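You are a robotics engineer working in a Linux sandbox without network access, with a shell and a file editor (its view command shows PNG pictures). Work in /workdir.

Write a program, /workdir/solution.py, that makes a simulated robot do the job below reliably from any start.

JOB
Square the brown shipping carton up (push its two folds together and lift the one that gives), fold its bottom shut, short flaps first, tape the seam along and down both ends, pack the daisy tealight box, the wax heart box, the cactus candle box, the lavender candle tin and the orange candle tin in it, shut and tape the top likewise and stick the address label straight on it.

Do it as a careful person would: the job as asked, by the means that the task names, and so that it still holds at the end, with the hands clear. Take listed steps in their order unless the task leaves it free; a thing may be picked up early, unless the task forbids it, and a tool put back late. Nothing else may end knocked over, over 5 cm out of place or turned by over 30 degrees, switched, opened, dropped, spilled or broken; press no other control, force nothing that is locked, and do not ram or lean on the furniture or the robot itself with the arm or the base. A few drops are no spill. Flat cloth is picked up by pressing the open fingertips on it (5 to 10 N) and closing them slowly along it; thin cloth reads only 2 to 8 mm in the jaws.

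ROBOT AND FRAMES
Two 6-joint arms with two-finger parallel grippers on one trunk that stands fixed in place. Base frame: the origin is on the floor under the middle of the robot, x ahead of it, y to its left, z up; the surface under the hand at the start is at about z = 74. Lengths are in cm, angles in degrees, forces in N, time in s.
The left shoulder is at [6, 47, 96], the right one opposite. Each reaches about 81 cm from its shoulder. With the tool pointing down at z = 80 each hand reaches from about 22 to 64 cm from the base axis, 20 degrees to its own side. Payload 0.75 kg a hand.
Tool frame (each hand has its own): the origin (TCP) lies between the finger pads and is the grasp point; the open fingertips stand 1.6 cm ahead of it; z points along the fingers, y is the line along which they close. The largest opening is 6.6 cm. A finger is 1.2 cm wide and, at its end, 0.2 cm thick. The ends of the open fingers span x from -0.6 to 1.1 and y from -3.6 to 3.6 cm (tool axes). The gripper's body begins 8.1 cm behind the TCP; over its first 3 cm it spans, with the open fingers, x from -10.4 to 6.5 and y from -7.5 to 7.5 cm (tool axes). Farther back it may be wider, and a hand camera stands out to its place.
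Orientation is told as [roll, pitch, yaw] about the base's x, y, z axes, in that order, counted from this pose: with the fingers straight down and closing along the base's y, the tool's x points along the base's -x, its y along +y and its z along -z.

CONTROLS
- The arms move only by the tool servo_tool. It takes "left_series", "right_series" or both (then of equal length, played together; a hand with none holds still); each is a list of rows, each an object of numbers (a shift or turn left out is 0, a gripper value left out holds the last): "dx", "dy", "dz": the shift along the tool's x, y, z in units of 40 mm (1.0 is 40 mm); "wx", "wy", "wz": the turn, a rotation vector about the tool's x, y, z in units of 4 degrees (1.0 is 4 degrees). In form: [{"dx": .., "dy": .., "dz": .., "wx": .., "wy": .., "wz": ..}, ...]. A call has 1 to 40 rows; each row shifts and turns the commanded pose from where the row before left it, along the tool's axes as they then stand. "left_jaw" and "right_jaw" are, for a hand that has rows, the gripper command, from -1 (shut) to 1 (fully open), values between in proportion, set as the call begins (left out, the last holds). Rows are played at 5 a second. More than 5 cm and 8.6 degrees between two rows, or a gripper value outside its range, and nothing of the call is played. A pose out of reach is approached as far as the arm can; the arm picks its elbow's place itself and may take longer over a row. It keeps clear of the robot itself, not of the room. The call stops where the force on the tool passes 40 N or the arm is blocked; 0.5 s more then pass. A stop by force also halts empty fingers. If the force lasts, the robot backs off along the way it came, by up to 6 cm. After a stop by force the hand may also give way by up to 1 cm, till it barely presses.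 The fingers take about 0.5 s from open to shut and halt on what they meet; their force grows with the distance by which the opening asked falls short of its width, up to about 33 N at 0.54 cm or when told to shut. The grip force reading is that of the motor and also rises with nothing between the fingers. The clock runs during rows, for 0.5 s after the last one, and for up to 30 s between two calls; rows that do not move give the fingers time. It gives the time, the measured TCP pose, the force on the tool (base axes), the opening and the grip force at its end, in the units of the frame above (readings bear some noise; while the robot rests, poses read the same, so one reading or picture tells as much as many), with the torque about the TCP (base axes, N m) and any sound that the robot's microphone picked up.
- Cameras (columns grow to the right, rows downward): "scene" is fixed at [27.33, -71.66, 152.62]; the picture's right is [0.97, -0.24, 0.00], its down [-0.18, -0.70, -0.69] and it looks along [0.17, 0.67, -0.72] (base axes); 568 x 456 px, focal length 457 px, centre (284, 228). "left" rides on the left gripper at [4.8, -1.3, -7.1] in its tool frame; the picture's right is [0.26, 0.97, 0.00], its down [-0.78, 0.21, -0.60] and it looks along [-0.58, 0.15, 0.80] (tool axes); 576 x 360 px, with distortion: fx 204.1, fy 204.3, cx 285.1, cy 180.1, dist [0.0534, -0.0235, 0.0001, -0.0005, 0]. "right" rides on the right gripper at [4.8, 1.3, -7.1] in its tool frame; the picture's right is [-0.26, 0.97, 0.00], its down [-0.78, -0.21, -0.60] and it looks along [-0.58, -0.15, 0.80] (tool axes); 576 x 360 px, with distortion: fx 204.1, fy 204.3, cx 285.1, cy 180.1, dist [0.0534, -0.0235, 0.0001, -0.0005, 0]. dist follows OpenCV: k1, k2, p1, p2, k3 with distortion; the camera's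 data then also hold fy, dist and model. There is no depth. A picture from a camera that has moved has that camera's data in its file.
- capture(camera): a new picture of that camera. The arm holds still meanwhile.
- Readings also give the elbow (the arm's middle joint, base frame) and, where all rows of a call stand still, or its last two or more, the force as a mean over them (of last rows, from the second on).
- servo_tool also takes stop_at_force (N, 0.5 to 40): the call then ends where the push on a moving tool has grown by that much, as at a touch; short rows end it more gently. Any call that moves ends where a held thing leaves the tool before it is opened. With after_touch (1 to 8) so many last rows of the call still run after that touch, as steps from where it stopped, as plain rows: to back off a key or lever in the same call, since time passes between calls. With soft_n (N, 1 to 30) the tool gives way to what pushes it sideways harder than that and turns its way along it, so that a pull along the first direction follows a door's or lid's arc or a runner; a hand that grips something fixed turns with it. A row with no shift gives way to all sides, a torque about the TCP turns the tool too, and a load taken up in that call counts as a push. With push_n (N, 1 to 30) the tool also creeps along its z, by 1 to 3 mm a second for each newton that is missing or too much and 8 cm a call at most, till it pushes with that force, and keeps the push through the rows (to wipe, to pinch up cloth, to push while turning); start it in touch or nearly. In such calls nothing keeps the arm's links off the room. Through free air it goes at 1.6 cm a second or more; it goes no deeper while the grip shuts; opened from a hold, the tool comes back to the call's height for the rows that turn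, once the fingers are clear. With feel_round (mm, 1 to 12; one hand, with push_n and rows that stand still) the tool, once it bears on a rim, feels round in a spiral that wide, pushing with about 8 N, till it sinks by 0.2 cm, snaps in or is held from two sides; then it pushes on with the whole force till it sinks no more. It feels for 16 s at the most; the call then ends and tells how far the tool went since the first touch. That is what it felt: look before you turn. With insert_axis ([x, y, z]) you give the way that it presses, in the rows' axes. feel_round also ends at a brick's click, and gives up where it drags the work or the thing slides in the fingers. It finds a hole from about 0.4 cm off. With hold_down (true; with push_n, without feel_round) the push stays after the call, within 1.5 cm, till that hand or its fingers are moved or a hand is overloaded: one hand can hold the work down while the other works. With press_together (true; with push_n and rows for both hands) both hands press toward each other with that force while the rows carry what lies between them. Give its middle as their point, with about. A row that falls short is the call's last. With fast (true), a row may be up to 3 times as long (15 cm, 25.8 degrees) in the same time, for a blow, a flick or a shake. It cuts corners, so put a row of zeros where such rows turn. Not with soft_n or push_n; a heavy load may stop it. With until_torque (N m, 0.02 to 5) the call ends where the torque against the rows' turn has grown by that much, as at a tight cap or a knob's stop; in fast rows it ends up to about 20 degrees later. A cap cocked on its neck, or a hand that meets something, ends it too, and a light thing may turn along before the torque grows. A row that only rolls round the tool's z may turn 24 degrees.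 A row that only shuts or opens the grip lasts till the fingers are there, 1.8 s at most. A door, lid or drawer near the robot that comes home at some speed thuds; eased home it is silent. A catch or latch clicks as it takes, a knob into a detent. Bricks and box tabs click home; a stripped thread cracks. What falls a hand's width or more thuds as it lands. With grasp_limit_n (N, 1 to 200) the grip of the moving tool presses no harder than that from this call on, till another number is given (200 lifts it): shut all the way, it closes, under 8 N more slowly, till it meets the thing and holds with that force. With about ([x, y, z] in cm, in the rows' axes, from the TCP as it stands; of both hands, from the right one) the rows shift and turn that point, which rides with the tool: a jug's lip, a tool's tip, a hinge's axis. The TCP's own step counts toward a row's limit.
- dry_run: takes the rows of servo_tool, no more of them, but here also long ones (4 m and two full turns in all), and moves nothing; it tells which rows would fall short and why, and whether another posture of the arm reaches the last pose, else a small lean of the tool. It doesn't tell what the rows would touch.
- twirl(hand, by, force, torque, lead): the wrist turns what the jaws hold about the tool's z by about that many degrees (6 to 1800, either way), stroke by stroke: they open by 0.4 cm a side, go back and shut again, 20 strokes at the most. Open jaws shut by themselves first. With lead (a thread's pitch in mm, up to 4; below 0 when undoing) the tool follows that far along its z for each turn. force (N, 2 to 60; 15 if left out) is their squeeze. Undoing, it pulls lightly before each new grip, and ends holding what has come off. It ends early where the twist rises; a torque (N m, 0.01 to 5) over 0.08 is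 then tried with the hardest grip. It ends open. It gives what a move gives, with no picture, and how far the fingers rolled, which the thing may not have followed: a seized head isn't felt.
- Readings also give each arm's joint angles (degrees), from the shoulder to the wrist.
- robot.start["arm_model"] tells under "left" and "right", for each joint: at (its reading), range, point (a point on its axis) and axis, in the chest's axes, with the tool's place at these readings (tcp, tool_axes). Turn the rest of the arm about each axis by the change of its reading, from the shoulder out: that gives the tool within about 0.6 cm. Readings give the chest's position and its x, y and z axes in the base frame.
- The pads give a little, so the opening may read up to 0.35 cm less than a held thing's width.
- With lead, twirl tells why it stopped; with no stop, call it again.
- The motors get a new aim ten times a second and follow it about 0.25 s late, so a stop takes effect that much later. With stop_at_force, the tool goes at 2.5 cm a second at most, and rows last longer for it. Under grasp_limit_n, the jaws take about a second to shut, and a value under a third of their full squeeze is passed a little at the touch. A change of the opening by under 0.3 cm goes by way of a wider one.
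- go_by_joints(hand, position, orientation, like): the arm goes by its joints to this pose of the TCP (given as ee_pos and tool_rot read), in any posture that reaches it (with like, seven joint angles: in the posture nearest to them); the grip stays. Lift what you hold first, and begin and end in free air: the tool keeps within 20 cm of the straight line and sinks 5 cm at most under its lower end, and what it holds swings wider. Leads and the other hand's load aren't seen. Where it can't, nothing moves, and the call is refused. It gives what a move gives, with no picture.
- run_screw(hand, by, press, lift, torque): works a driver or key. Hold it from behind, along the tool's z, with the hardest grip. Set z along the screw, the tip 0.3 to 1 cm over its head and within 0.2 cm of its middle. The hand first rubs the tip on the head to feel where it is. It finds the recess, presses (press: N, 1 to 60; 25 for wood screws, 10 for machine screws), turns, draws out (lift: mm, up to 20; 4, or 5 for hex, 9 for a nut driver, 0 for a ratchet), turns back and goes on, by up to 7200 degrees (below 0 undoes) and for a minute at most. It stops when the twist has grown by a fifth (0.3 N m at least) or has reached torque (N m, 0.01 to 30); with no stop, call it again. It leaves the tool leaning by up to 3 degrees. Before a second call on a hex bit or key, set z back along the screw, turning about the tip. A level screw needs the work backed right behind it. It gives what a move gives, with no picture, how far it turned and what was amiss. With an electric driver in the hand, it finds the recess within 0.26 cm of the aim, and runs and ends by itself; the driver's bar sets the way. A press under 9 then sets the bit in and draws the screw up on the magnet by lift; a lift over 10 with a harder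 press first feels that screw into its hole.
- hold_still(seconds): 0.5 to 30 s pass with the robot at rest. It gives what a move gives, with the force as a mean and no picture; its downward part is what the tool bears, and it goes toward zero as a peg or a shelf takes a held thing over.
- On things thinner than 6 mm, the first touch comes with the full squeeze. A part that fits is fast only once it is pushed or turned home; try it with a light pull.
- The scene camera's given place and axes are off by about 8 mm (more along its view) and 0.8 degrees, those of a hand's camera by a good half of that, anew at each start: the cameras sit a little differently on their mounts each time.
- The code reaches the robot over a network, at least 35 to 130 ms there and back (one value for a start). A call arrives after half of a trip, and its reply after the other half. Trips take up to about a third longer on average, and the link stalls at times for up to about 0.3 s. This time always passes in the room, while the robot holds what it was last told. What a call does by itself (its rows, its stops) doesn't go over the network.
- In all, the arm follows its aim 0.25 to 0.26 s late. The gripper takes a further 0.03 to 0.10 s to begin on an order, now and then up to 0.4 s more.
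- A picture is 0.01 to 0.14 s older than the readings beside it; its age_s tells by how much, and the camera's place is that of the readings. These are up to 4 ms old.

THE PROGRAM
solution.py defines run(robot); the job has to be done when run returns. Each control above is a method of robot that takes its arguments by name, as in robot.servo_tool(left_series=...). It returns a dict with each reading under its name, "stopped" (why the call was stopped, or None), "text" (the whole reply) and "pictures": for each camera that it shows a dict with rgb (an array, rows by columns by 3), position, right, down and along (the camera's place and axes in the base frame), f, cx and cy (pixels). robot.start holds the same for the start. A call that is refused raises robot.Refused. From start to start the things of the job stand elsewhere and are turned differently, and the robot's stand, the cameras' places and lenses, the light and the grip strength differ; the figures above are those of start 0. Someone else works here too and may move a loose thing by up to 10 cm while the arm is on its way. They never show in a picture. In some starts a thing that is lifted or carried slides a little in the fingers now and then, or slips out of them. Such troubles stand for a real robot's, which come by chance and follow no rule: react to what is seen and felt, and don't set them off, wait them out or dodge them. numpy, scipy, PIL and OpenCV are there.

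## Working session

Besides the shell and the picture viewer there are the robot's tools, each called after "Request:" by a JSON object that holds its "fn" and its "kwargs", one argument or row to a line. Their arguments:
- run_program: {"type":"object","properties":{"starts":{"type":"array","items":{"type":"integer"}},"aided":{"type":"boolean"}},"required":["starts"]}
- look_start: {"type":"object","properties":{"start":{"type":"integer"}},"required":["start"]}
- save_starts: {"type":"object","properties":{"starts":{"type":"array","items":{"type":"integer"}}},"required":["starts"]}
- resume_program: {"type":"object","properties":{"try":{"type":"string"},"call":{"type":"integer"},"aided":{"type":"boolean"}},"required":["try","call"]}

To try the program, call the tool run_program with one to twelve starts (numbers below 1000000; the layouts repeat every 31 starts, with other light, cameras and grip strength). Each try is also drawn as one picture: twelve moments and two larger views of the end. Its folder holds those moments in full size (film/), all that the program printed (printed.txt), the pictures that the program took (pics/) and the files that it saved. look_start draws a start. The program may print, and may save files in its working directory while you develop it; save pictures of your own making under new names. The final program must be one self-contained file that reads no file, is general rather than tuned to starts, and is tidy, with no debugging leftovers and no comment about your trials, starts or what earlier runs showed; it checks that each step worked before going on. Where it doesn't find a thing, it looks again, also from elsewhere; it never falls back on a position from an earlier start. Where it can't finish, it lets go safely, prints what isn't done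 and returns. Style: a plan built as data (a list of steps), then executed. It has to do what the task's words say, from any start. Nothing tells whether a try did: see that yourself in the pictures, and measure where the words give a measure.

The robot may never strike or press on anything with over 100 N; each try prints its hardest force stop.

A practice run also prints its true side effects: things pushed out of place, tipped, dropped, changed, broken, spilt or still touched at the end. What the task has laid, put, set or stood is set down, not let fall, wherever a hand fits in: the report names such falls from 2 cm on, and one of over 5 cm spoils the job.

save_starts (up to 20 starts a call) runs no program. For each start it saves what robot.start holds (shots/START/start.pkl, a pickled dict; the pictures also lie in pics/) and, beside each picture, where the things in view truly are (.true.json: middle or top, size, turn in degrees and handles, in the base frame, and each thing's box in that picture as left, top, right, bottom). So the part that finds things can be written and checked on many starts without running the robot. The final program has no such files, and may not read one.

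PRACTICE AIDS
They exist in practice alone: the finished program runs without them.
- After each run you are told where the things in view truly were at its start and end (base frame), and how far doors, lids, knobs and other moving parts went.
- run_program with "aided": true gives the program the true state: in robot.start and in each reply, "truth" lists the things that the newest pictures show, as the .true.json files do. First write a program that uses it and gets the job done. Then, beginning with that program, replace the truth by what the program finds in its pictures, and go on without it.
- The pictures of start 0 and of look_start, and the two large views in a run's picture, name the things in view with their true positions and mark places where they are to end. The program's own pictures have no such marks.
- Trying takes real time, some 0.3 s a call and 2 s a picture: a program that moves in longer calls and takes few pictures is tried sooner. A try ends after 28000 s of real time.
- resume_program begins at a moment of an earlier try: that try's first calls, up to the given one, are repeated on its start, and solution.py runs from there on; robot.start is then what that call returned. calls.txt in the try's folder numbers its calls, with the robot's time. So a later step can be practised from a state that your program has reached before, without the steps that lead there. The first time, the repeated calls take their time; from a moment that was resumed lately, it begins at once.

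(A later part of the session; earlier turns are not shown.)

```bash
cd /workdir && cat src/d_things.py src/f_job.py
```

```text
# ---------------------------------------------------------------------------------------------------------------------
# The things of the job
# ---------------------------------------------------------------------------------------------------------------------

CARD, FLAP = 0.35, 8.5
HALF_LENGTH, HALF_WIDTH = 12.0, 8.5  # inside the carton
SHORT_HINGE, LONG_HINGE = 4.7, 5.05  # half the heights of the walls
END, TOP = HALF_LENGTH + CARD, LONG_HINGE + CARD / 2
STRAIGHT, CLOSED = (0, 0, 0, 0), (90, 90, 90, 90)
TABLE_TOP = Block(Pose((0, 0, TABLE - 50)), (200, 200, 50))
PLATFORM = Block(Pose((0, 0, 70)), (20, 70, 13.3))


@dataclass(frozen=True)
class Tint:
    """A colour: its hues, and the saturations at which it begins, is full and ends.

    Like all paints, it gives for each pixel of a view how much of that pixel it covers.
    """
    hues: tuple
    faintest: float
    full: float
    deepest: float = 1.1

    def __call__(self, view):
        fits = (((view.hue - self.hues[0]) % 360 < self.hues[1] - self.hues[0])
                & (view.saturation < self.deepest) & (view.value > 0.2))
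        return fits * np.clip((view.saturation - self.faintest) / (self.full - self.faintest), 0, 1)


@dataclass(frozen=True)
class Filled:
    """A paint together with the print and labels that it surrounds."""
    paint: object

    def __call__(self, view):
        share = np.float32(self.paint(view))
        patches = np.uint8(cv2.GaussianBlur(share, (0, 0), 0.8) > 0.55)
        groups = cv2.connectedComponents(cv2.dilate(patches, np.ones((9, 9))))[1][patches > 0]
        pixels = np.int32(np.argwhere(patches)[:, ::-1])
        for group in np.flatnonzero(np.bincount(groups) > 20):
            cv2.fillConvexPoly(share, cv2.convexHull(pixels[groups == group]), 1)
        return share


def slate(view):
    return view.bluish * np.clip((0.7 - view.value) / 0.3, 0, 1) * (view.saturation < 0.3)


def paper(view):
    share = np.clip((view.value - 0.45) / 0.4, 0, 1) * np.clip((0.3 - view.saturation) / 0.2, 0, 1)
    return cv2.morphologyEx(share, cv2.MORPH_CLOSE, np.ones((5, 5)))


CARD_BROWN = Tint((28.5, 42), 0.12, 0.31, 0.58)
TAPE_BROWN = Tint((18, 40), 0.52, 0.62)
GUN_RED = Tint((-14, 14), 0.19, 0.5)


def cuboid(length, width, height, middle=(0, 0, 0)):
    return [Block(Pose(middle), (length / 2, width / 2, height / 2))]


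def drum(radius, height, middle=(0, 0, 0)):
    half = (radius * cos(7), radius * sin(15), height / 2)
    return [Block(level(*middle, yaw), half) for yaw in range(0, 180, 30)]


@dataclass(eq=False)
class Thing:
    """A rigid thing: its painted parts and its bulk in its own frame, the yaws it may have, and where it is."""
    name: str
    parts: list
    bulk: list
    height: float
    yaws: range
    pose: Pose = None

    def blocks(self):
        return placed(self.bulk, self.pose) if self.pose else []


def box(name, size, paint):
    yaws = range(0, 90 if size[0] == size[1] else 180, 15)
    return Thing(name, [(cuboid(*size), Filled(paint))], cuboid(*size), size[2] / 2, yaws)


def tin(name, paint):
    return Thing(name, [(drum(2.5, 3.8), Filled(paint))], drum(2.7, 3.8), 1.9, range(1))


def goods():
    return [box("daisy tealight box", (9, 4.6, 2.4), Tint((43, 66), 0.12, 0.33)),
            box("wax heart box", (7.5, 5, 2.6), Tint((-48, -14), 0.08, 0.22)),
            box("cactus candle box", (5.2, 5.2, 4), Tint((95, 150), 0.09, 0.26)),
            tin("lavender candle tin", Tint((248, 290), 0.1, 0.27)),
            tin("orange candle tin", Tint((15, 38), 0.47, 0.55))]


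def tape_gun():
    """Lying, with x along the handle toward the head and the origin in the middle of the handle."""
    parts = [(cuboid(12.5, 1.8, 3.1, (0.6, 0, 0.2)), GUN_RED), (drum(3.55, 0.2, (13.05, 2.7, 2.75)), GUN_RED)]
    bulk = cuboid(14, 2.2, 4, (1, 0, 0)) + cuboid(11, 11, 5.8, (13.2, 2.55, 0)) + cuboid(8, 5, 5.8, (21, -2.2, 0))
    return Thing("tape gun", parts, bulk, 2.9, range(-60, 61, 6))


def label_feeder():
    """With the origin in the middle of the label, whose end at -x stands free."""
    body = cuboid(10.7, 11.8, 7.4, (3, 0, -3.8))
    parts = [(body, Filled(slate)), (cuboid(11.4, 7.6, 0.02), paper)]
    return Thing("label feeder", parts, body + cuboid(11.4, 7.6, 0.1), 7.5, range(-60, 61, 10))


@dataclass(eq=False)
class Carton:
    """The carton. Its x runs along the long walls, and its z along the tube toward the end that is being worked on.

    Flaps are listed in the order of their walls: +x, -x, +y, -y. Their angles count inward from straight.
    """
    pose: Pose
    skew: float = 0.0
    upper: tuple = STRAIGHT
    lower: tuple = STRAIGHT

    def wall(self, index):
        """The frame of a wall, with x outward and z along the tube."""
        side = SIDES[index % 2]
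        if index < 2:
            inner = level(side * HALF_LENGTH, 0, 0, 90 - 90 * side - self.skew)
        else:
            inner = level(side * HALF_WIDTH * sin(self.skew), side * HALF_WIDTH * cos(self.skew), 0, 90 * side)
        return self.pose @ Pose(inner(CARD / 2, 0, 0), inner.R)

    def flap(self, index, end=1):
        """The frame of a flap, at the middle of its crease, with x outward and z toward its free edge."""
        hinge = Pose((0, 0, end * (SHORT_HINGE if index < 2 else LONG_HINGE)), turn(X, 90 - 90 * end))
        return self.wall(index) @ hinge @ Pose(R=turn(Y, -(self.upper if end > 0 else self.lower)[index]))

    def blocks(self):
        widths, heights = (8.5, 8.5, 12, 12), (SHORT_HINGE, SHORT_HINGE, LONG_HINGE, LONG_HINGE)
        walls = [Block(self.wall(i), (CARD / 2, widths[i], heights[i])) for i in range(4)]
        return walls + [Block(self.flap(i, end) @ Pose((0, 0, FLAP / 2)), (CARD / 2, widths[i] - CARD, FLAP / 2))
                        for end in SIDES for i in range(4)]

    def at(self, pose, **changes):
        return replace(self, pose=pose, **changes)

    def bottom(self):
        return min(panel.pose.p[2] - np.abs(panel.pose.R[2]) @ panel.half for panel in self.blocks())

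    def resting(self, gap=0.0):
        """The same carton raised or lowered so that it is a gap above the table."""
        return self.at(self.pose.shifted((TABLE + gap - self.bottom()) * Z))


# ---------------------------------------------------------------------------------------------------------------------
# What the robot knows of the job, and how it keeps that up to date
# ---------------------------------------------------------------------------------------------------------------------

FREE_DEPTH = 39.0  # of the table, in front of the leaflet and the supplies
REST_POSTURES = lattice(range(0, 81, 10), (-28,), (112,), (0,), (70,), (0,))


class Job:
    def __init__(self, robot):
        self.body = Body(robot)
        self.left, self.right = self.body.arms
        self.scene = Eye("scene")
        self.eyes = {arm: Eye(arm.name, arm) for arm in self.body.arms}
        self.lookout = vec(*robot.start["pictures"]["scene"]["position"])
        self.edge = find_table_edge(View(self.scene, robot.start["pictures"]["scene"], robot.start))
        self.carton = None
        self.gun, self.feeder, self.goods = tape_gun(), label_feeder(), goods()
        self.held = {}   # for each hand, the thing that it holds
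        self.homes = {}  # for each thing that has been picked up, the tool's way down to where it was
        self.packed = []
        self.calibrated = False

    def obstacles(self, *without):
        leaflet = Pose((self.edge + FREE_DEPTH, -17, TABLE), turn(Y, 30)) @ Pose((10, 0, 20))
        fixtures = [TABLE_TOP, PLATFORM, Block(leaflet, (10, 28, 22)),
                    Block(Pose((self.edge + FREE_DEPTH + 14, -85, TABLE)), (15, 21, 22)),
                    Block(Pose((50, -95, TABLE)), (30, 22, 6))]
        without = (None, *without, *self.held.values())
        things = [thing for thing in (self.carton, *self.standing()) if thing not in without]
        return [block for block in fixtures if block not in without] + [b for thing in things for b in thing.blocks()]

    def table_spots(self):
        return lattice(np.arange(self.edge + 1, self.edge + FREE_DEPTH + 14, 1.4), np.arange(-70, 36, 1.4), (TABLE,))

    def look(self, *arms, scene=True):
        eyes = [self.scene] * scene + [self.eyes[arm] for arm in arms]
        return [View(eye, self.body.robot.capture(camera=eye.name)["pictures"][eye.name], self.body.reading)
                for eye in eyes]

    def shadow(self, arm, q, target):
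        """For a stack of joint angles, the share of a target's surroundings that the arm hides from the scene camera."""
        centres, radii = arm.hull(q, arm.hand_balls(WIDE))
        rays = unit(target + lattice(*[(-12, 0, 12)] * 2, (-4, 8)) - self.lookout)
        offsets = centres - self.lookout
        aside = (offsets ** 2).sum(-1, keepdims=True) - (offsets @ rays.T) ** 2
        return (aside < (radii[:, None] + 1) ** 2).any(1).mean(1)

    def rest(self, *arms):
        """Fold arms away, out of the scene camera's sight of the work."""
        for arm in arms:
            cost = self.shadow(arm, REST_POSTURES, vec(self.edge + 18, -12, TABLE + 4)) + REST_POSTURES[:, 0] / 1000
            if np.abs(REST_POSTURES[cost.argmin()] - arm.q).max() > 5:
                self.body.travel(arm, REST_POSTURES[cost.argmin()], self.obstacles())

    def outlooks(self, arm, target, distance):
        """Joint angles, and tool attitudes, from which the hand's camera sees a target past its fingers."""
        attitudes = ATTITUDES[ATTITUDES[:, 2, 2] < -0.45][::3]
        q, stretch = arm.solve(target - attitudes @ vec(0.28 * (10 - distance), 0, distance), attitudes)
        kept = np.flatnonzero(arm.comfort(q, stretch) > 1)
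        if len(kept):
            kept = kept[self.body.clearance(arm, q[kept], self.obstacles(), WIDE) > 4]
        return q[kept], attitudes[kept]

    def face(self, arm, target, distance=20, swerve=0, side=Z):
        """Turn a hand's camera on a target: from a side of it, and about swerve degrees off the present direction."""
        for farther in (0, 6, 14, 25):
            q, attitudes = self.outlooks(arm, target, distance + farther)
            if len(q):
                cost = (np.abs(angle_between(attitudes, arm.pose.R) - swerve) / 200 + attitudes[..., 2] @ side
                        + np.abs(q - arm.q).max(1) / 600 + self.shadow(arm, q, target))
                self.body.travel(arm, q[cost.argmin()], self.obstacles())
                if arm.opening != WIDE:
                    self.body.set_jaws(arm, WIDE)
                return

    def standing(self):
        return [thing for thing in (self.gun, self.feeder, *self.goods) if thing.pose]

    def screened(self, views, thing):
        """The views, knowing that the other things may hide this one."""
        screens = [block for other in (self.carton, *self.standing()) if other is not thing for block in other.blocks()]
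        return [view.past(screens) for view in views]

    def is_gone(self, thing, views):
        """Whether one of the views shows that a thing is not where it is thought to be."""
        blocks, paint = thing.parts[0]
        return any(view.votes(paint, thing.pose(core_of(blocks))).mean() < -0.6 for view in self.screened(views, thing))

    def confirm(self, thing, arm):
        """A last look with a hand that is about to take a thing."""
        if self.is_gone(thing, self.look(arm, scene=False)):
            raise Trouble(f"the {thing.name} has been moved")

    def find(self, thing, views):
        """Bring the pose of a thing up to date; where the views do not show it, look again from elsewhere."""
        last = thing.pose
        spots = self.table_spots() + thing.height * Z
        spots = spots[gap_to(self.obstacles(TABLE_TOP, thing), spots[:, None], 0) > 0.5]
        sweep = [last.p] * 2 if last else []
        sweep += [vec(self.edge + ahead, y, TABLE) for y in ((-55, -30) if thing is self.gun else (15, -10))
                  for ahead in (12, 30)]
        for attempt, target in enumerate([*sweep, None]):
            near = np.linalg.norm(spots - last.p, axis=1) < 14 if last and attempt < 2 else slice(None)
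            if pose := find_thing(self.screened(views, thing), thing, spots[near]):
                thing.pose = pose
                return
            if target is not None:
                arm = self.left if target[1] > -5 and thing is not self.gun else self.right
                self.face(arm, target, swerve=50)
                views = self.look(arm)
        raise Trouble(f"the {thing.name} is not to be seen")

    def survey_carton(self):
        """Step back from the carton and measure it with all cameras."""
        for swerve in (0, 50, 50):
            for arm in self.body.arms:
                self.face(arm, self.carton.pose(-4 * arm.sign, 0, 0), 26, swerve)
            views = self.look(*self.body.arms)
            if carton := find_carton(views, self.carton, 0) or find_carton(views, self.carton, 15):
                self.carton = carton
                return views
        raise Trouble("the carton is not to be seen in the shape that it should have")

    def confirm_carton(self):
        """A last look, with the hands about to touch, to see that the carton is still in its place."""
        views = self.look(*self.body.arms)
        carton = find_carton(views, self.carton, 0) or find_carton(views, self.carton, 15)
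        if carton and (np.linalg.norm(carton.pose.p - self.carton.pose.p) > 1.2
                       or angle_between(carton.pose.R, self.carton.pose.R) > 5):
            self.carton = carton
            raise Trouble("the carton has been moved")


def spot_flat_carton(job):
    """Find the flat carton, its bottom flaps toward the robot, with the scene camera."""
    flat = Carton(Pose(R=turn(X, -90)), skew=88)
    views = job.look()
    spots = job.table_spots()[::2] + (flat.resting().pose.p[2] - TABLE) * Z
    rough = search(views, [(flat.blocks(), CARD_BROWN)], spots, range(48, 133, 6))
    job.carton, matched = calibrate([job.scene], views, flat.at(rough @ flat.pose))
    if matched < 0.6:
        raise Trouble("the flat carton is not to be seen")
    return views


def learn_arms(job):
    """Picture the flat carton from many sides with each hand, and learn from that where hands and cameras truly are."""
    job.rest(job.right, job.left)
    views, seen_at = spot_flat_carton(job), job.carton.pose
    for arm in job.body.arms:
        options = [job.outlooks(arm, seen_at(along, 0, 0), distance) for along in (-8, 8) for distance in (15, 24)]
        q, attitudes = (np.concatenate(column) for column in zip(*options))
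        chosen = [np.abs(q[:, 5]).argmin()]
        while len(chosen) < 7:
            chosen.append(np.min([angle_between(attitudes, attitudes[index]) + 0.3 * np.abs(q - q[index])[:, :5].sum(1)
                                  for index in chosen], 0).argmax())
        while chosen:
            chosen.sort(key=lambda index: np.abs(q[index] - arm.q).max())
            job.body.travel(arm, q[chosen.pop(0)], job.obstacles(), WIDE)
            views += job.look(arm, scene=False)
        job.rest(arm)
    spot_flat_carton(job)
    if np.linalg.norm(job.carton.pose(12, 0, 0) - seen_at(12, 0, 0)) > 0.6:
        raise Trouble("the carton has been moved")
    job.carton, matched = calibrate([job.scene, *job.eyes.values()], views, job.carton)
    job.edge = find_table_edge(views[0])
    for arm in job.body.arms:
        job.body.anchor(arm)
    log('   cal', round(matched, 2), job.edge, *(np.r_[a.zero_error, a.base_error].round(1) for a in job.body.arms))
    if matched < 0.75:
        raise Trouble("the pictures of the carton do not agree")
    job.calibrated = True


def survey_table(job):
    """Find the tape gun, the label feeder and the goods."""
    job.face(job.right, vec(job.edge + 20, -52, TABLE))
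    job.find(job.gun, job.look(job.right))
    job.rest(job.right)
    views = job.look()
    for ahead in (14, 30):
        job.face(job.left, vec(job.edge + ahead, 14, TABLE), 22, swerve=40)
        views += job.look(job.left, scene=False)
    for thing in (job.feeder, *job.goods):
        if thing not in job.packed:
            job.find(thing, views)
```

```bash
cd /workdir && cat src/g_carton.py
```

```text
# ---------------------------------------------------------------------------------------------------------------------
# Handling the carton
# ---------------------------------------------------------------------------------------------------------------------

WORKING_PLACE, PACKING_PLACE = (-17, 129), (-21, 105)  # y and yaw
SET = 0.6  # creases spring back to this share of the farthest that they have been bent
OVERFOLD = 131


class Squaring:
    """How the hands open the lying carton: the left one shut at the fold that stays down, the right one open."""

    def __init__(self, job, carton, clutter):
        self.left, self.right, self.carton = job.left, job.right, carton
        self.ground = level(*carton.pose(HALF_WIDTH * sin(carton.skew) - HALF_LENGTH, 0, 0)[:2], TABLE, carton.pose.yaw)
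        self.along, self.first = self.ground.R[:, 0], 90 - carton.skew
        self.keys, self.attitudes, self.ease = (min(self.first, 89), 90, 110, OVERFOLD), {}, AMPLE
        slanted = [axes_along(-sin(lean) * self.along - cos(lean) * Z, side * self.along)
                   for lean in range(24, 46, 3) for side in SIDES]
        upright = astride(self.ground.R[:, 1], Z, (0,))
        for arm, options, opening in ((job.left, np.array(slanted), SHUT), (job.right, upright, WIDE)):
            stages = [Stage(self.place(arm, folds[arm], options), options, clutter + shape.blocks())
                      for shape, folds in map(self.opened, self.keys)]
            stages.insert(0, replace(stages[0], places=stages[0].places - arm.sign * self.along))
            (_, *self.attitudes[arm]), ease = choose_attitudes(arm, stages, opening)
            self.ease = min(self.ease, ease + 0.9 * (arm is job.left))
        for poses in (self.hands(self.first, 0), self.hands(OVERFOLD, 0.8)):
            self.ease = min(self.ease, *(arm.comfort(*arm.solve(pose.p, pose.R)) for arm, pose in poses.items()))

    def opened(self, angle):
        """The carton opened to an angle, and the places at its folds where the hands bear on it."""
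        base = self.ground @ Pose(R=turn(Y, -max(angle - 90, 0)))
        middle = vec(HALF_LENGTH - HALF_WIDTH * cos(angle), 0, CARD + HALF_WIDTH * sin(angle))
        folds = {self.left: base(2 * HALF_LENGTH, 0, 0),
                 self.right: base(2 * HALF_WIDTH * vec(-cos(angle), 0, sin(angle))) - 0.5 * Z}
        return self.carton.at(base @ Pose(middle, turn(X, -90)), skew=90 - angle), folds

    def place(self, arm, fold, axes):
        return np.where(Z, touching(fold, Z, axes), touching(fold, -arm.sign * self.along, axes))

    def hands(self, angle, squeeze, lift=0.0):
        folds = self.opened(angle)[1]
        inward = {self.right: unit(folds[self.left] - folds[self.right])}
        inward[self.left] = -inward[self.right] * (1, 1, np.clip((angle - 90) / 10, 0, 1))
        axes = {arm: attitude_at(angle, self.keys, self.attitudes[arm]) for arm in folds}
        return {arm: Pose(self.place(arm, folds[arm] + squeeze * inward[arm] + lift * Z, axes[arm]), axes[arm])
                for arm in folds}

    def pressing(self, angle, force, squeeze=0.0):
        """A flat carton only buckles open if its left fold is pushed at the very bottom."""
        return {arm: Press(pose, arm.sign * force * self.along - 5 * (arm is self.left) * Z)
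                for arm, pose in self.hands(angle, squeeze).items()}


def is_flat(carton):
    return carton.skew > 75


def room_for_squaring(carton):
    """The space that the flat carton takes, and the left hand at its fold."""
    middle = level(*carton.pose.p, carton.pose.yaw)
    return [Block(middle, (21.3, 14.3, 9)), Block(middle @ Pose((20.5, 0, 0)), (6, 3.5, 9))]


def squaring_place(job):
    """The flat carton at the nearest place where both hands can work its folds, with few goods in the way."""
    carton, best = job.carton, (np.inf, job.carton)
    fixed = job.obstacles(carton, TABLE_TOP, *job.goods)
    moves = lattice((0, -3, -6, -9), (-6, -3, 0, 3, 6, 9, 12), (-16, -8, 0, 8, 16, 24))
    efforts = np.linalg.norm(moves * (1, 1, 0.3), axis=1) / 10 + 0.6 * moves.any(1)
    for move, effort in zip(moves[efforts.argsort()], np.sort(efforts)):
        shifted = carton.at(nudged(carton.pose, move))
        effort += 0.7 * sum(gap_to(room_for_squaring(shifted), marks_on(good.blocks()), 0) < 0 for good in job.goods)
        effort += max(job.edge + 10 - shifted.pose.p[0], 0) + 9 * move.any() * (gap_to(fixed, marks_on(shifted.blocks()), 1) < 0)
        if effort < best[0]:
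            effort += 4 * max(0.55 - Squaring(job, shifted, fixed + [TABLE_TOP]).ease, 0)
            best = min(best, (effort, shifted), key=lambda option: option[0])
    log('   squaring place', round(best[0], 1), (best[1].pose.p - carton.pose.p)[:2], round(best[1].pose.yaw - carton.pose.yaw))
    return best[1]


def slide_flat_carton(job):
    """If the flat carton lies awkwardly, draw it over the table with the fingertips of both hands."""
    body = job.body
    for _ in range(3):
        job.survey_carton()
        if not is_flat(job.carton):
            return
        way = [level(*carton.pose.p[:2], TABLE + 1, carton.pose.yaw) for carton in (job.carton, squaring_place(job))]
        if np.allclose(way[0](X), way[1](X)):
            return
        paths = {}
        for arm, along in ((job.left, 16), (job.right, -7)):
            options = ATTITUDES[ATTITUDES[:, 2, 2] < -0.4]
            spots = [pose(along, 0, 0) for pose in way]
            stages = [Stage(touching(spot, Z, options), options, job.obstacles(), options[:, 2, 2]) for spot in spots]
            (first, last), e = choose_attitudes(arm, stages, SHUT)
            log('   slide', round(e, 1))
            body.travel(arm, touch(spots[0] + 3 * Z, Z, first).pose, job.obstacles(), SHUT)
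            drawn = touch(spots[1], Z, last, 7)
            paths[arm] = [touch(spots[0], Z, first), touch(spots[0], Z, first, 7),
                          Press(drawn.pose, drawn.force + 3 * unit(spots[1] - spots[0] + 1e-6)), drawn.pose,
                          drawn.pose.shifted(4 * Z)]
        job.confirm_carton()
        body.stroke(paths, speed=3)
        job.carton = job.carton.at(way[1] @ way[0].inverse() @ job.carton.pose)
        dbg(job, 'slid')
    job.survey_carton()


def square_up(job):
    """Push the two folds together and lift the right one; then fold on past square, so that the creases take a set."""
    if is_standing(job.carton) or abs(job.carton.skew) < 35:
        return
    body, work = job.body, Squaring(job, job.carton, job.obstacles(job.carton))
    first, hands = work.first, work.hands
    log('   ease', round(work.ease, 2))
    for arm, opening in ((job.left, 0), (job.right, WIDE)):
        body.travel(arm, hands(first, -1, 5)[arm], job.obstacles(), opening)
    job.confirm_carton()
    body.together(hands(first, -1), work.pressing(first, 0, -0.6))
    if is_flat(job.carton):
        body.together(*(work.pressing(angle, 13) for angle in (first, first + 10)), speed=2, dwell=2.4)
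        body.together(*(work.pressing(angle, 9) for angle in (first + 18, 28, 36)), speed=2)
        dbg(job, 'popped', False)
        if (body.lag(job.left) - body.lag(job.right)) @ work.along > 1.2:
            body.together(hands(first, 0.5), hands(first, -1))
            raise Trouble("the carton has stayed flat")
        first = 40
    body.together(*(hands(angle, 0.8) for angle in np.linspace(first, OVERFOLD, 22)), dwell=8)
    dbg(job, 'over')
    body.together(*(hands(angle, 0.5) for angle in np.linspace(OVERFOLD, 70, 14)), hands(64, -1, 0.5), hands(64, -1.5, 5))
    job.carton = work.opened(70)[0]
    job.survey_carton()
    if abs(job.carton.skew) > 35:
        raise Trouble("the carton has not stayed open")


def is_standing(carton):
    return carton.pose.R[2, 2] > 0.5


def place_for(job, y, yaw):
    """A pose for the carton within reach of both hands, far enough from the table's edge."""
    farther = max(job.edge - 31, 0)
    return level(40 + farther, y, TABLE, yaw - 0.7 * farther)


def way_of(carton, goal, roll, hold, clutter):
    """The carton, squared, at the key moments of being lifted, rolled about its x, carried and set down at a goal."""
    start = replace(carton, skew=0.0).resting()
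    swing = wrap(goal.yaw - start.pose.yaw)
    end = start.at(Pose(goal.p, turn(Z, swing) @ start.pose.R @ turn(X, roll))).resting()
    aloft = []
    for share in np.linspace(0, 1, 3 + abs(roll) // 18):
        advance = min(share * (1 + abs(roll) // 180), 1)
        spot = start.pose(hold) + advance * (end.pose(hold) - start.pose(hold))
        axes = turn(Z, swing * advance) @ start.pose.R @ turn(X, roll * share)
        for gap in (2.5, 4.5, 6.5, 9) if roll else (0.3,):
            key = start.at(Pose(spot - axes @ hold, axes)).resting(gap)
            if gap_to(clutter, marks_on(key.blocks()), 0) > 1:
                break
        aloft.append(key)
    heights = vec(*(key.pose(hold)[2] for key in aloft))
    arch = np.minimum(np.maximum.accumulate(heights), np.maximum.accumulate(heights[::-1])[::-1])
    return [start, *(key.at(key.pose.shifted(rise * Z)) for key, rise in zip(aloft, arch - heights)), end]


def carry(job, goal, rolls=(0,), hold=vec(0, 0, 1.5), slants=(0, 20, -20), force=6.0):
    """Carry the carton between the hands to a goal, rolling it on the way by the handiest of the given angles.

    The open right hand steers one end wall with both fingertips; the shut left one is the pivot at the other.
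    """
    body, left, right = job.body, job.left, job.right
    clutter = job.obstacles(job.carton)

    def plan(arm, way, options, opening):
        stages = []
        for key in way:
            attitudes = options(key.pose.R)
            places = touching(key.pose(hold - arm.sign * END * X), -arm.sign * key.pose.R[:, 0], attitudes)
            stages.append(Stage(places, attitudes, clutter + key.blocks()))
        return choose_attitudes(arm, stages, opening)

    plans = []
    for way in (way_of(job.carton, goal, roll, hold, clutter) for roll in rolls):
        for line in turn(X, slants)[..., 1]:
            plans.append((way, *plan(right, way, lambda axes: astride(axes @ line, -axes[:, 0]), WIDE)))
    way, steering, _ = max(plans, key=lambda option: round(option[2], 1))
    pivoting, e = plan(left, way, lambda axes: ATTITUDES[ATTITUDES[..., 2] @ axes[:, 0] < -0.5], SHUT)
    log('   carry', goal.p[:2], [round(float(p[2]), 1) for p in plans], round(e, 1))

    def hands(index, push, gap=0.0, pose=None):
        pose = pose or way[index].pose
        return {arm: touch(pose(hold - arm.sign * (END + gap) * X), -arm.sign * pose.R[:, 0], attitudes[index], push)
                for arm, attitudes in ((left, pivoting), (right, steering))}

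    ready = hands(0, 0, 2 + 5 * abs(sin(job.carton.skew)), job.carton.pose)
    for arm, opening in ((right, WIDE), (left, SHUT)):
        body.travel(arm, ready[arm].pose, job.obstacles(), opening)
    job.confirm_carton()
    body.together(hands(0, 0), hands(0, force), speed=2.5)
    dbg(job, 'held')
    body.together(*(hands(index, force) for index in range(1, len(way))), speed=7)
    job.carton = way[-1]
    dbg(job, 'down')
    body.together(hands(-1, 0), hands(-1, 0, 2.5), speed=2.5)
    if job.carton.pose.R[2, 2] < 0:
        job.carton = Carton(job.carton.pose @ Pose(R=turn(X, 180)), 0.0, STRAIGHT, CLOSED)


def bring_to(job, place):
    """See that the carton stands square at its place, and push it there if it does not."""
    goal = place_for(job, *place)
    for attempt in range(4):
        job.survey_carton()
        if (np.linalg.norm((job.carton.pose.p - goal.p)[:2]) < 1.3 and abs(job.carton.pose.yaw - goal.yaw) < 3
                and abs(job.carton.skew) < 7 + 4 * attempt):
            return
        carry(job, goal, force=6.0 if job.goods[0].pose else 10.0)
    raise Trouble("the carton does not stay in its place")


def stand_bottom_up(job):
    if not is_standing(job.carton):
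        carry(job, place_for(job, *WORKING_PLACE), (90,), vec(0, 0, 0), (0, -20, 20, -40, 40))
    bring_to(job, WORKING_PLACE)


def turn_upright(job):
    if job.carton.lower != CLOSED:
        carry(job, place_for(job, *PACKING_PLACE), (180, -180), vec(0, 0, -1.5))
    bring_to(job, WORKING_PLACE)


class FlapPair:
    """Two opposite flaps, pushed by both hands at once so that the light carton stays where it is."""

    def __init__(self, job, hands, course, along=0.0):
        """hands: for each arm, (flap, opening). course: the flaps' angles with the distances from the crease."""
        self.job, self.hands, self.along = job, hands, along
        self.angles, self.radii = np.array(course, float).T
        self.way = np.sign(self.angles[-1] - self.angles[0])
        self.attitudes, self.ease = {}, AMPLE
        for arm, (flap, opening) in hands.items():
            between = Block(Pose(job.carton.pose(0, 0, 30), job.carton.wall(flap).R), (0, 22, 22))
            stages = []
            for angle in self.angles:
                point, normal = self.spot(flap, angle)
                crease = job.carton.wall(flap).R[:, 1]
                options = ATTITUDES if opening == SHUT else astride(crease, Z, range(-90, 91, 5))
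                obstacles = job.obstacles(job.carton) + self.carton_at(angle).blocks() + [between]
                grazing = np.maximum(options[..., 2] @ normal + sin(24 if self.way > 0 else 8), 0)
                stages.append(Stage(touching(point, normal, options), options, obstacles, 40 * grazing))
            self.attitudes[arm], ease = choose_attitudes(arm, stages, opening)
            self.ease = min(self.ease, ease)

    def carton_at(self, angle):
        moved = [flap for flap, _ in self.hands.values()]
        carton = self.job.carton
        return replace(carton, upper=tuple(angle if i in moved else carton.upper[i] for i in range(4)))

    def spot(self, flap, angle):
        """Where a hand pushes on a flap, and the normal there. A flap that hangs outward is raised by its edge."""
        frame = self.carton_at(angle).flap(flap)
        if self.way > 0 > angle:
            frame = frame @ Pose((0, 0, FLAP), turn(Y, angle)) @ Pose((0, 0, -FLAP))
        radius = np.interp(self.way * angle, self.way * self.angles, self.radii)
        point = frame(self.way * CARD / 2, 0, radius) + self.along * self.job.carton.pose.R[:, 0]
        return point, self.way * frame.R[:, 0]

    def waypoint(self, arm, angle, force=0.0, gap=0.0):
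        point, normal = self.spot(self.hands[arm][0], angle)
        axes = attitude_at(self.way * angle, self.way * self.angles, self.attitudes[arm])
        return touch(point + gap * normal, normal, axes, force)

    def reached(self, arm):
        """The angle to which a hand has pushed its flap."""
        hinge = self.carton_at(0).flap(self.hands[arm][0])
        x, _, z = hinge.local(self.job.body.tool(arm)(lattice((-0.35, 0.85), (0,), (FINGERTIP,)))).T
        return self.way * (self.way * atan2(-x, z) + atan2(CARD / 2, np.hypot(x, z))).max()

    def approach(self, gap=2.5):
        for arm, (_, opening) in self.hands.items():
            self.job.body.travel(arm, self.waypoint(arm, self.angles[0], gap=gap).pose, self.job.obstacles(), opening)
        self.job.confirm_carton()

    def push(self, angles, force=0.0, **options):
        paths = {arm: [self.waypoint(arm, angle, force) for angle in angles] for arm in self.hands}
        self.job.body.stroke(paths, **options)


def fold_short_flaps(job, deepest):
    """Fold the short flaps well into the carton, so that they stay about level when they are let go."""
    body = job.body
    pair = FlapPair(job, {job.left: (0, WIDE), job.right: (1, WIDE)}, [(0, 7), (45, 6.5), (90, 5.5), (deepest, 3.8)])
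    pair.approach()
    pair.push(np.linspace(0, deepest, 20))
    for force in (3, 6, 9):
        if short := [arm for arm in body.arms if pair.reached(arm) < deepest - 2]:
            body.stroke({arm: [pair.waypoint(arm, deepest, force)] for arm in short})
    body.wait(7)
    reached = [pair.reached(arm) for arm in body.arms]
    dbg(job, f'short over {pair.ease:.1f} {np.round(reached)}')
    pair.push(np.linspace(deepest, 65, 7))
    body.together({arm: arm.pose @ Pose((0, 0, -7)) for arm in body.arms})
    job.carton = replace(pair.carton_at(SET * deepest), skew=0.0)
    bring_to(job, WORKING_PLACE)
    if min(reached) < 130:
        raise Trouble("a short flap has not gone far enough down")


def fold_long_flaps(job):
    """Fold the long flaps shut, and leave the left hand holding both down with a finger on either side of the seam."""
    body, left, right, pose = job.body, job.left, job.right, job.carton.pose
    first = min(*job.carton.upper[2:], -3)
    pair = FlapPair(job, {left: (3, SHUT), right: (2, WIDE)}, [(first, 6.5), (5, 7.3), (40, 7.3), (90, 6.3)], along=4)
    pair.approach()
    pair.push(np.linspace(first, 17, 8))
    for force in (5, 9, 12, 15, 18, None):  # the flaps have to ride up over the corners of the short ones
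        angle = np.mean([pair.reached(arm) for arm in body.arms])
        dbg(job, f'long before {force}: {angle:.0f}', False)
        if angle > 28:
            break
        if force is None:
            raise Trouble("the long flaps jam on the short ones")
        pair.push([angle + 5], force, dwell=1.6)
    pair.push(np.linspace(45, 88, 7))
    pair.push([90], force=4)
    dbg(job, 'long shut')
    job.carton = replace(job.carton, upper=CLOSED)
    if max(body.lag(arm)[2] for arm in body.arms) > 1.2:
        raise Trouble("the long flaps do not lie flat")
    options = np.concatenate([astride(pose.R @ turn(Z, slant)[:, 1], Z) for slant in range(-40, 41, 10)])
    spot = pose(7.5, 0, TOP)
    ease, q = body.ease(left, touching(spot + 1.5 * Z, Z, options), options, job.obstacles(), WIDE)
    axes = options[(np.minimum(ease, 1) - np.abs(q - left.q).max(1) / 150).argmax()]
    log('   straddle', round(pair.ease, 1), ease.max().round(1), angle_between(axes, left.pose.R).round())
    body.move(left, touch(pose(7, -2.5, TOP + 0.8), Z, axes), touch(pose(7.5, -1.4, TOP + 0.8), Z, axes), speed=3.5)
    body.set_jaws(left, WIDE)
    body.move(left, touch(spot + 0.6 * Z, Z, axes), touch(spot, Z, axes, 10), speed=2)
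    body.move(right, right.pose @ Pose((0, 0, -7)))
    body.anchor(right)
    dbg(job, 'straddled')


def open_wide(job):
    """Bend the long top flaps outward, to make room for the hand."""
    course = [(angle, 6.2) for angle in (0, -30, -60, -90)]
    pair = FlapPair(job, {job.left: (3, SHUT), job.right: (2, SHUT)}, course, along=3)
    log('   splay', round(pair.ease, 1))
    pair.approach(1.8)
    for a in (0, -20, -40): pair.push([a, a - 10, a - 20]); dbg(job, f'splay {a - 20}', False)
    pair.push(np.linspace(-60, -90, 4), dwell=4)
    dbg(job, 'splayed')
    job.body.together({arm: arm.pose.shifted(9 * Z - 2 * arm.pose.R[:, 2]) for arm in job.body.arms})
    job.carton = pair.carton_at(-52)
    bring_to(job, PACKING_PLACE)
    if max(job.carton.upper[2:]) > -35:
        raise Trouble("the long flaps have sprung back up")
```

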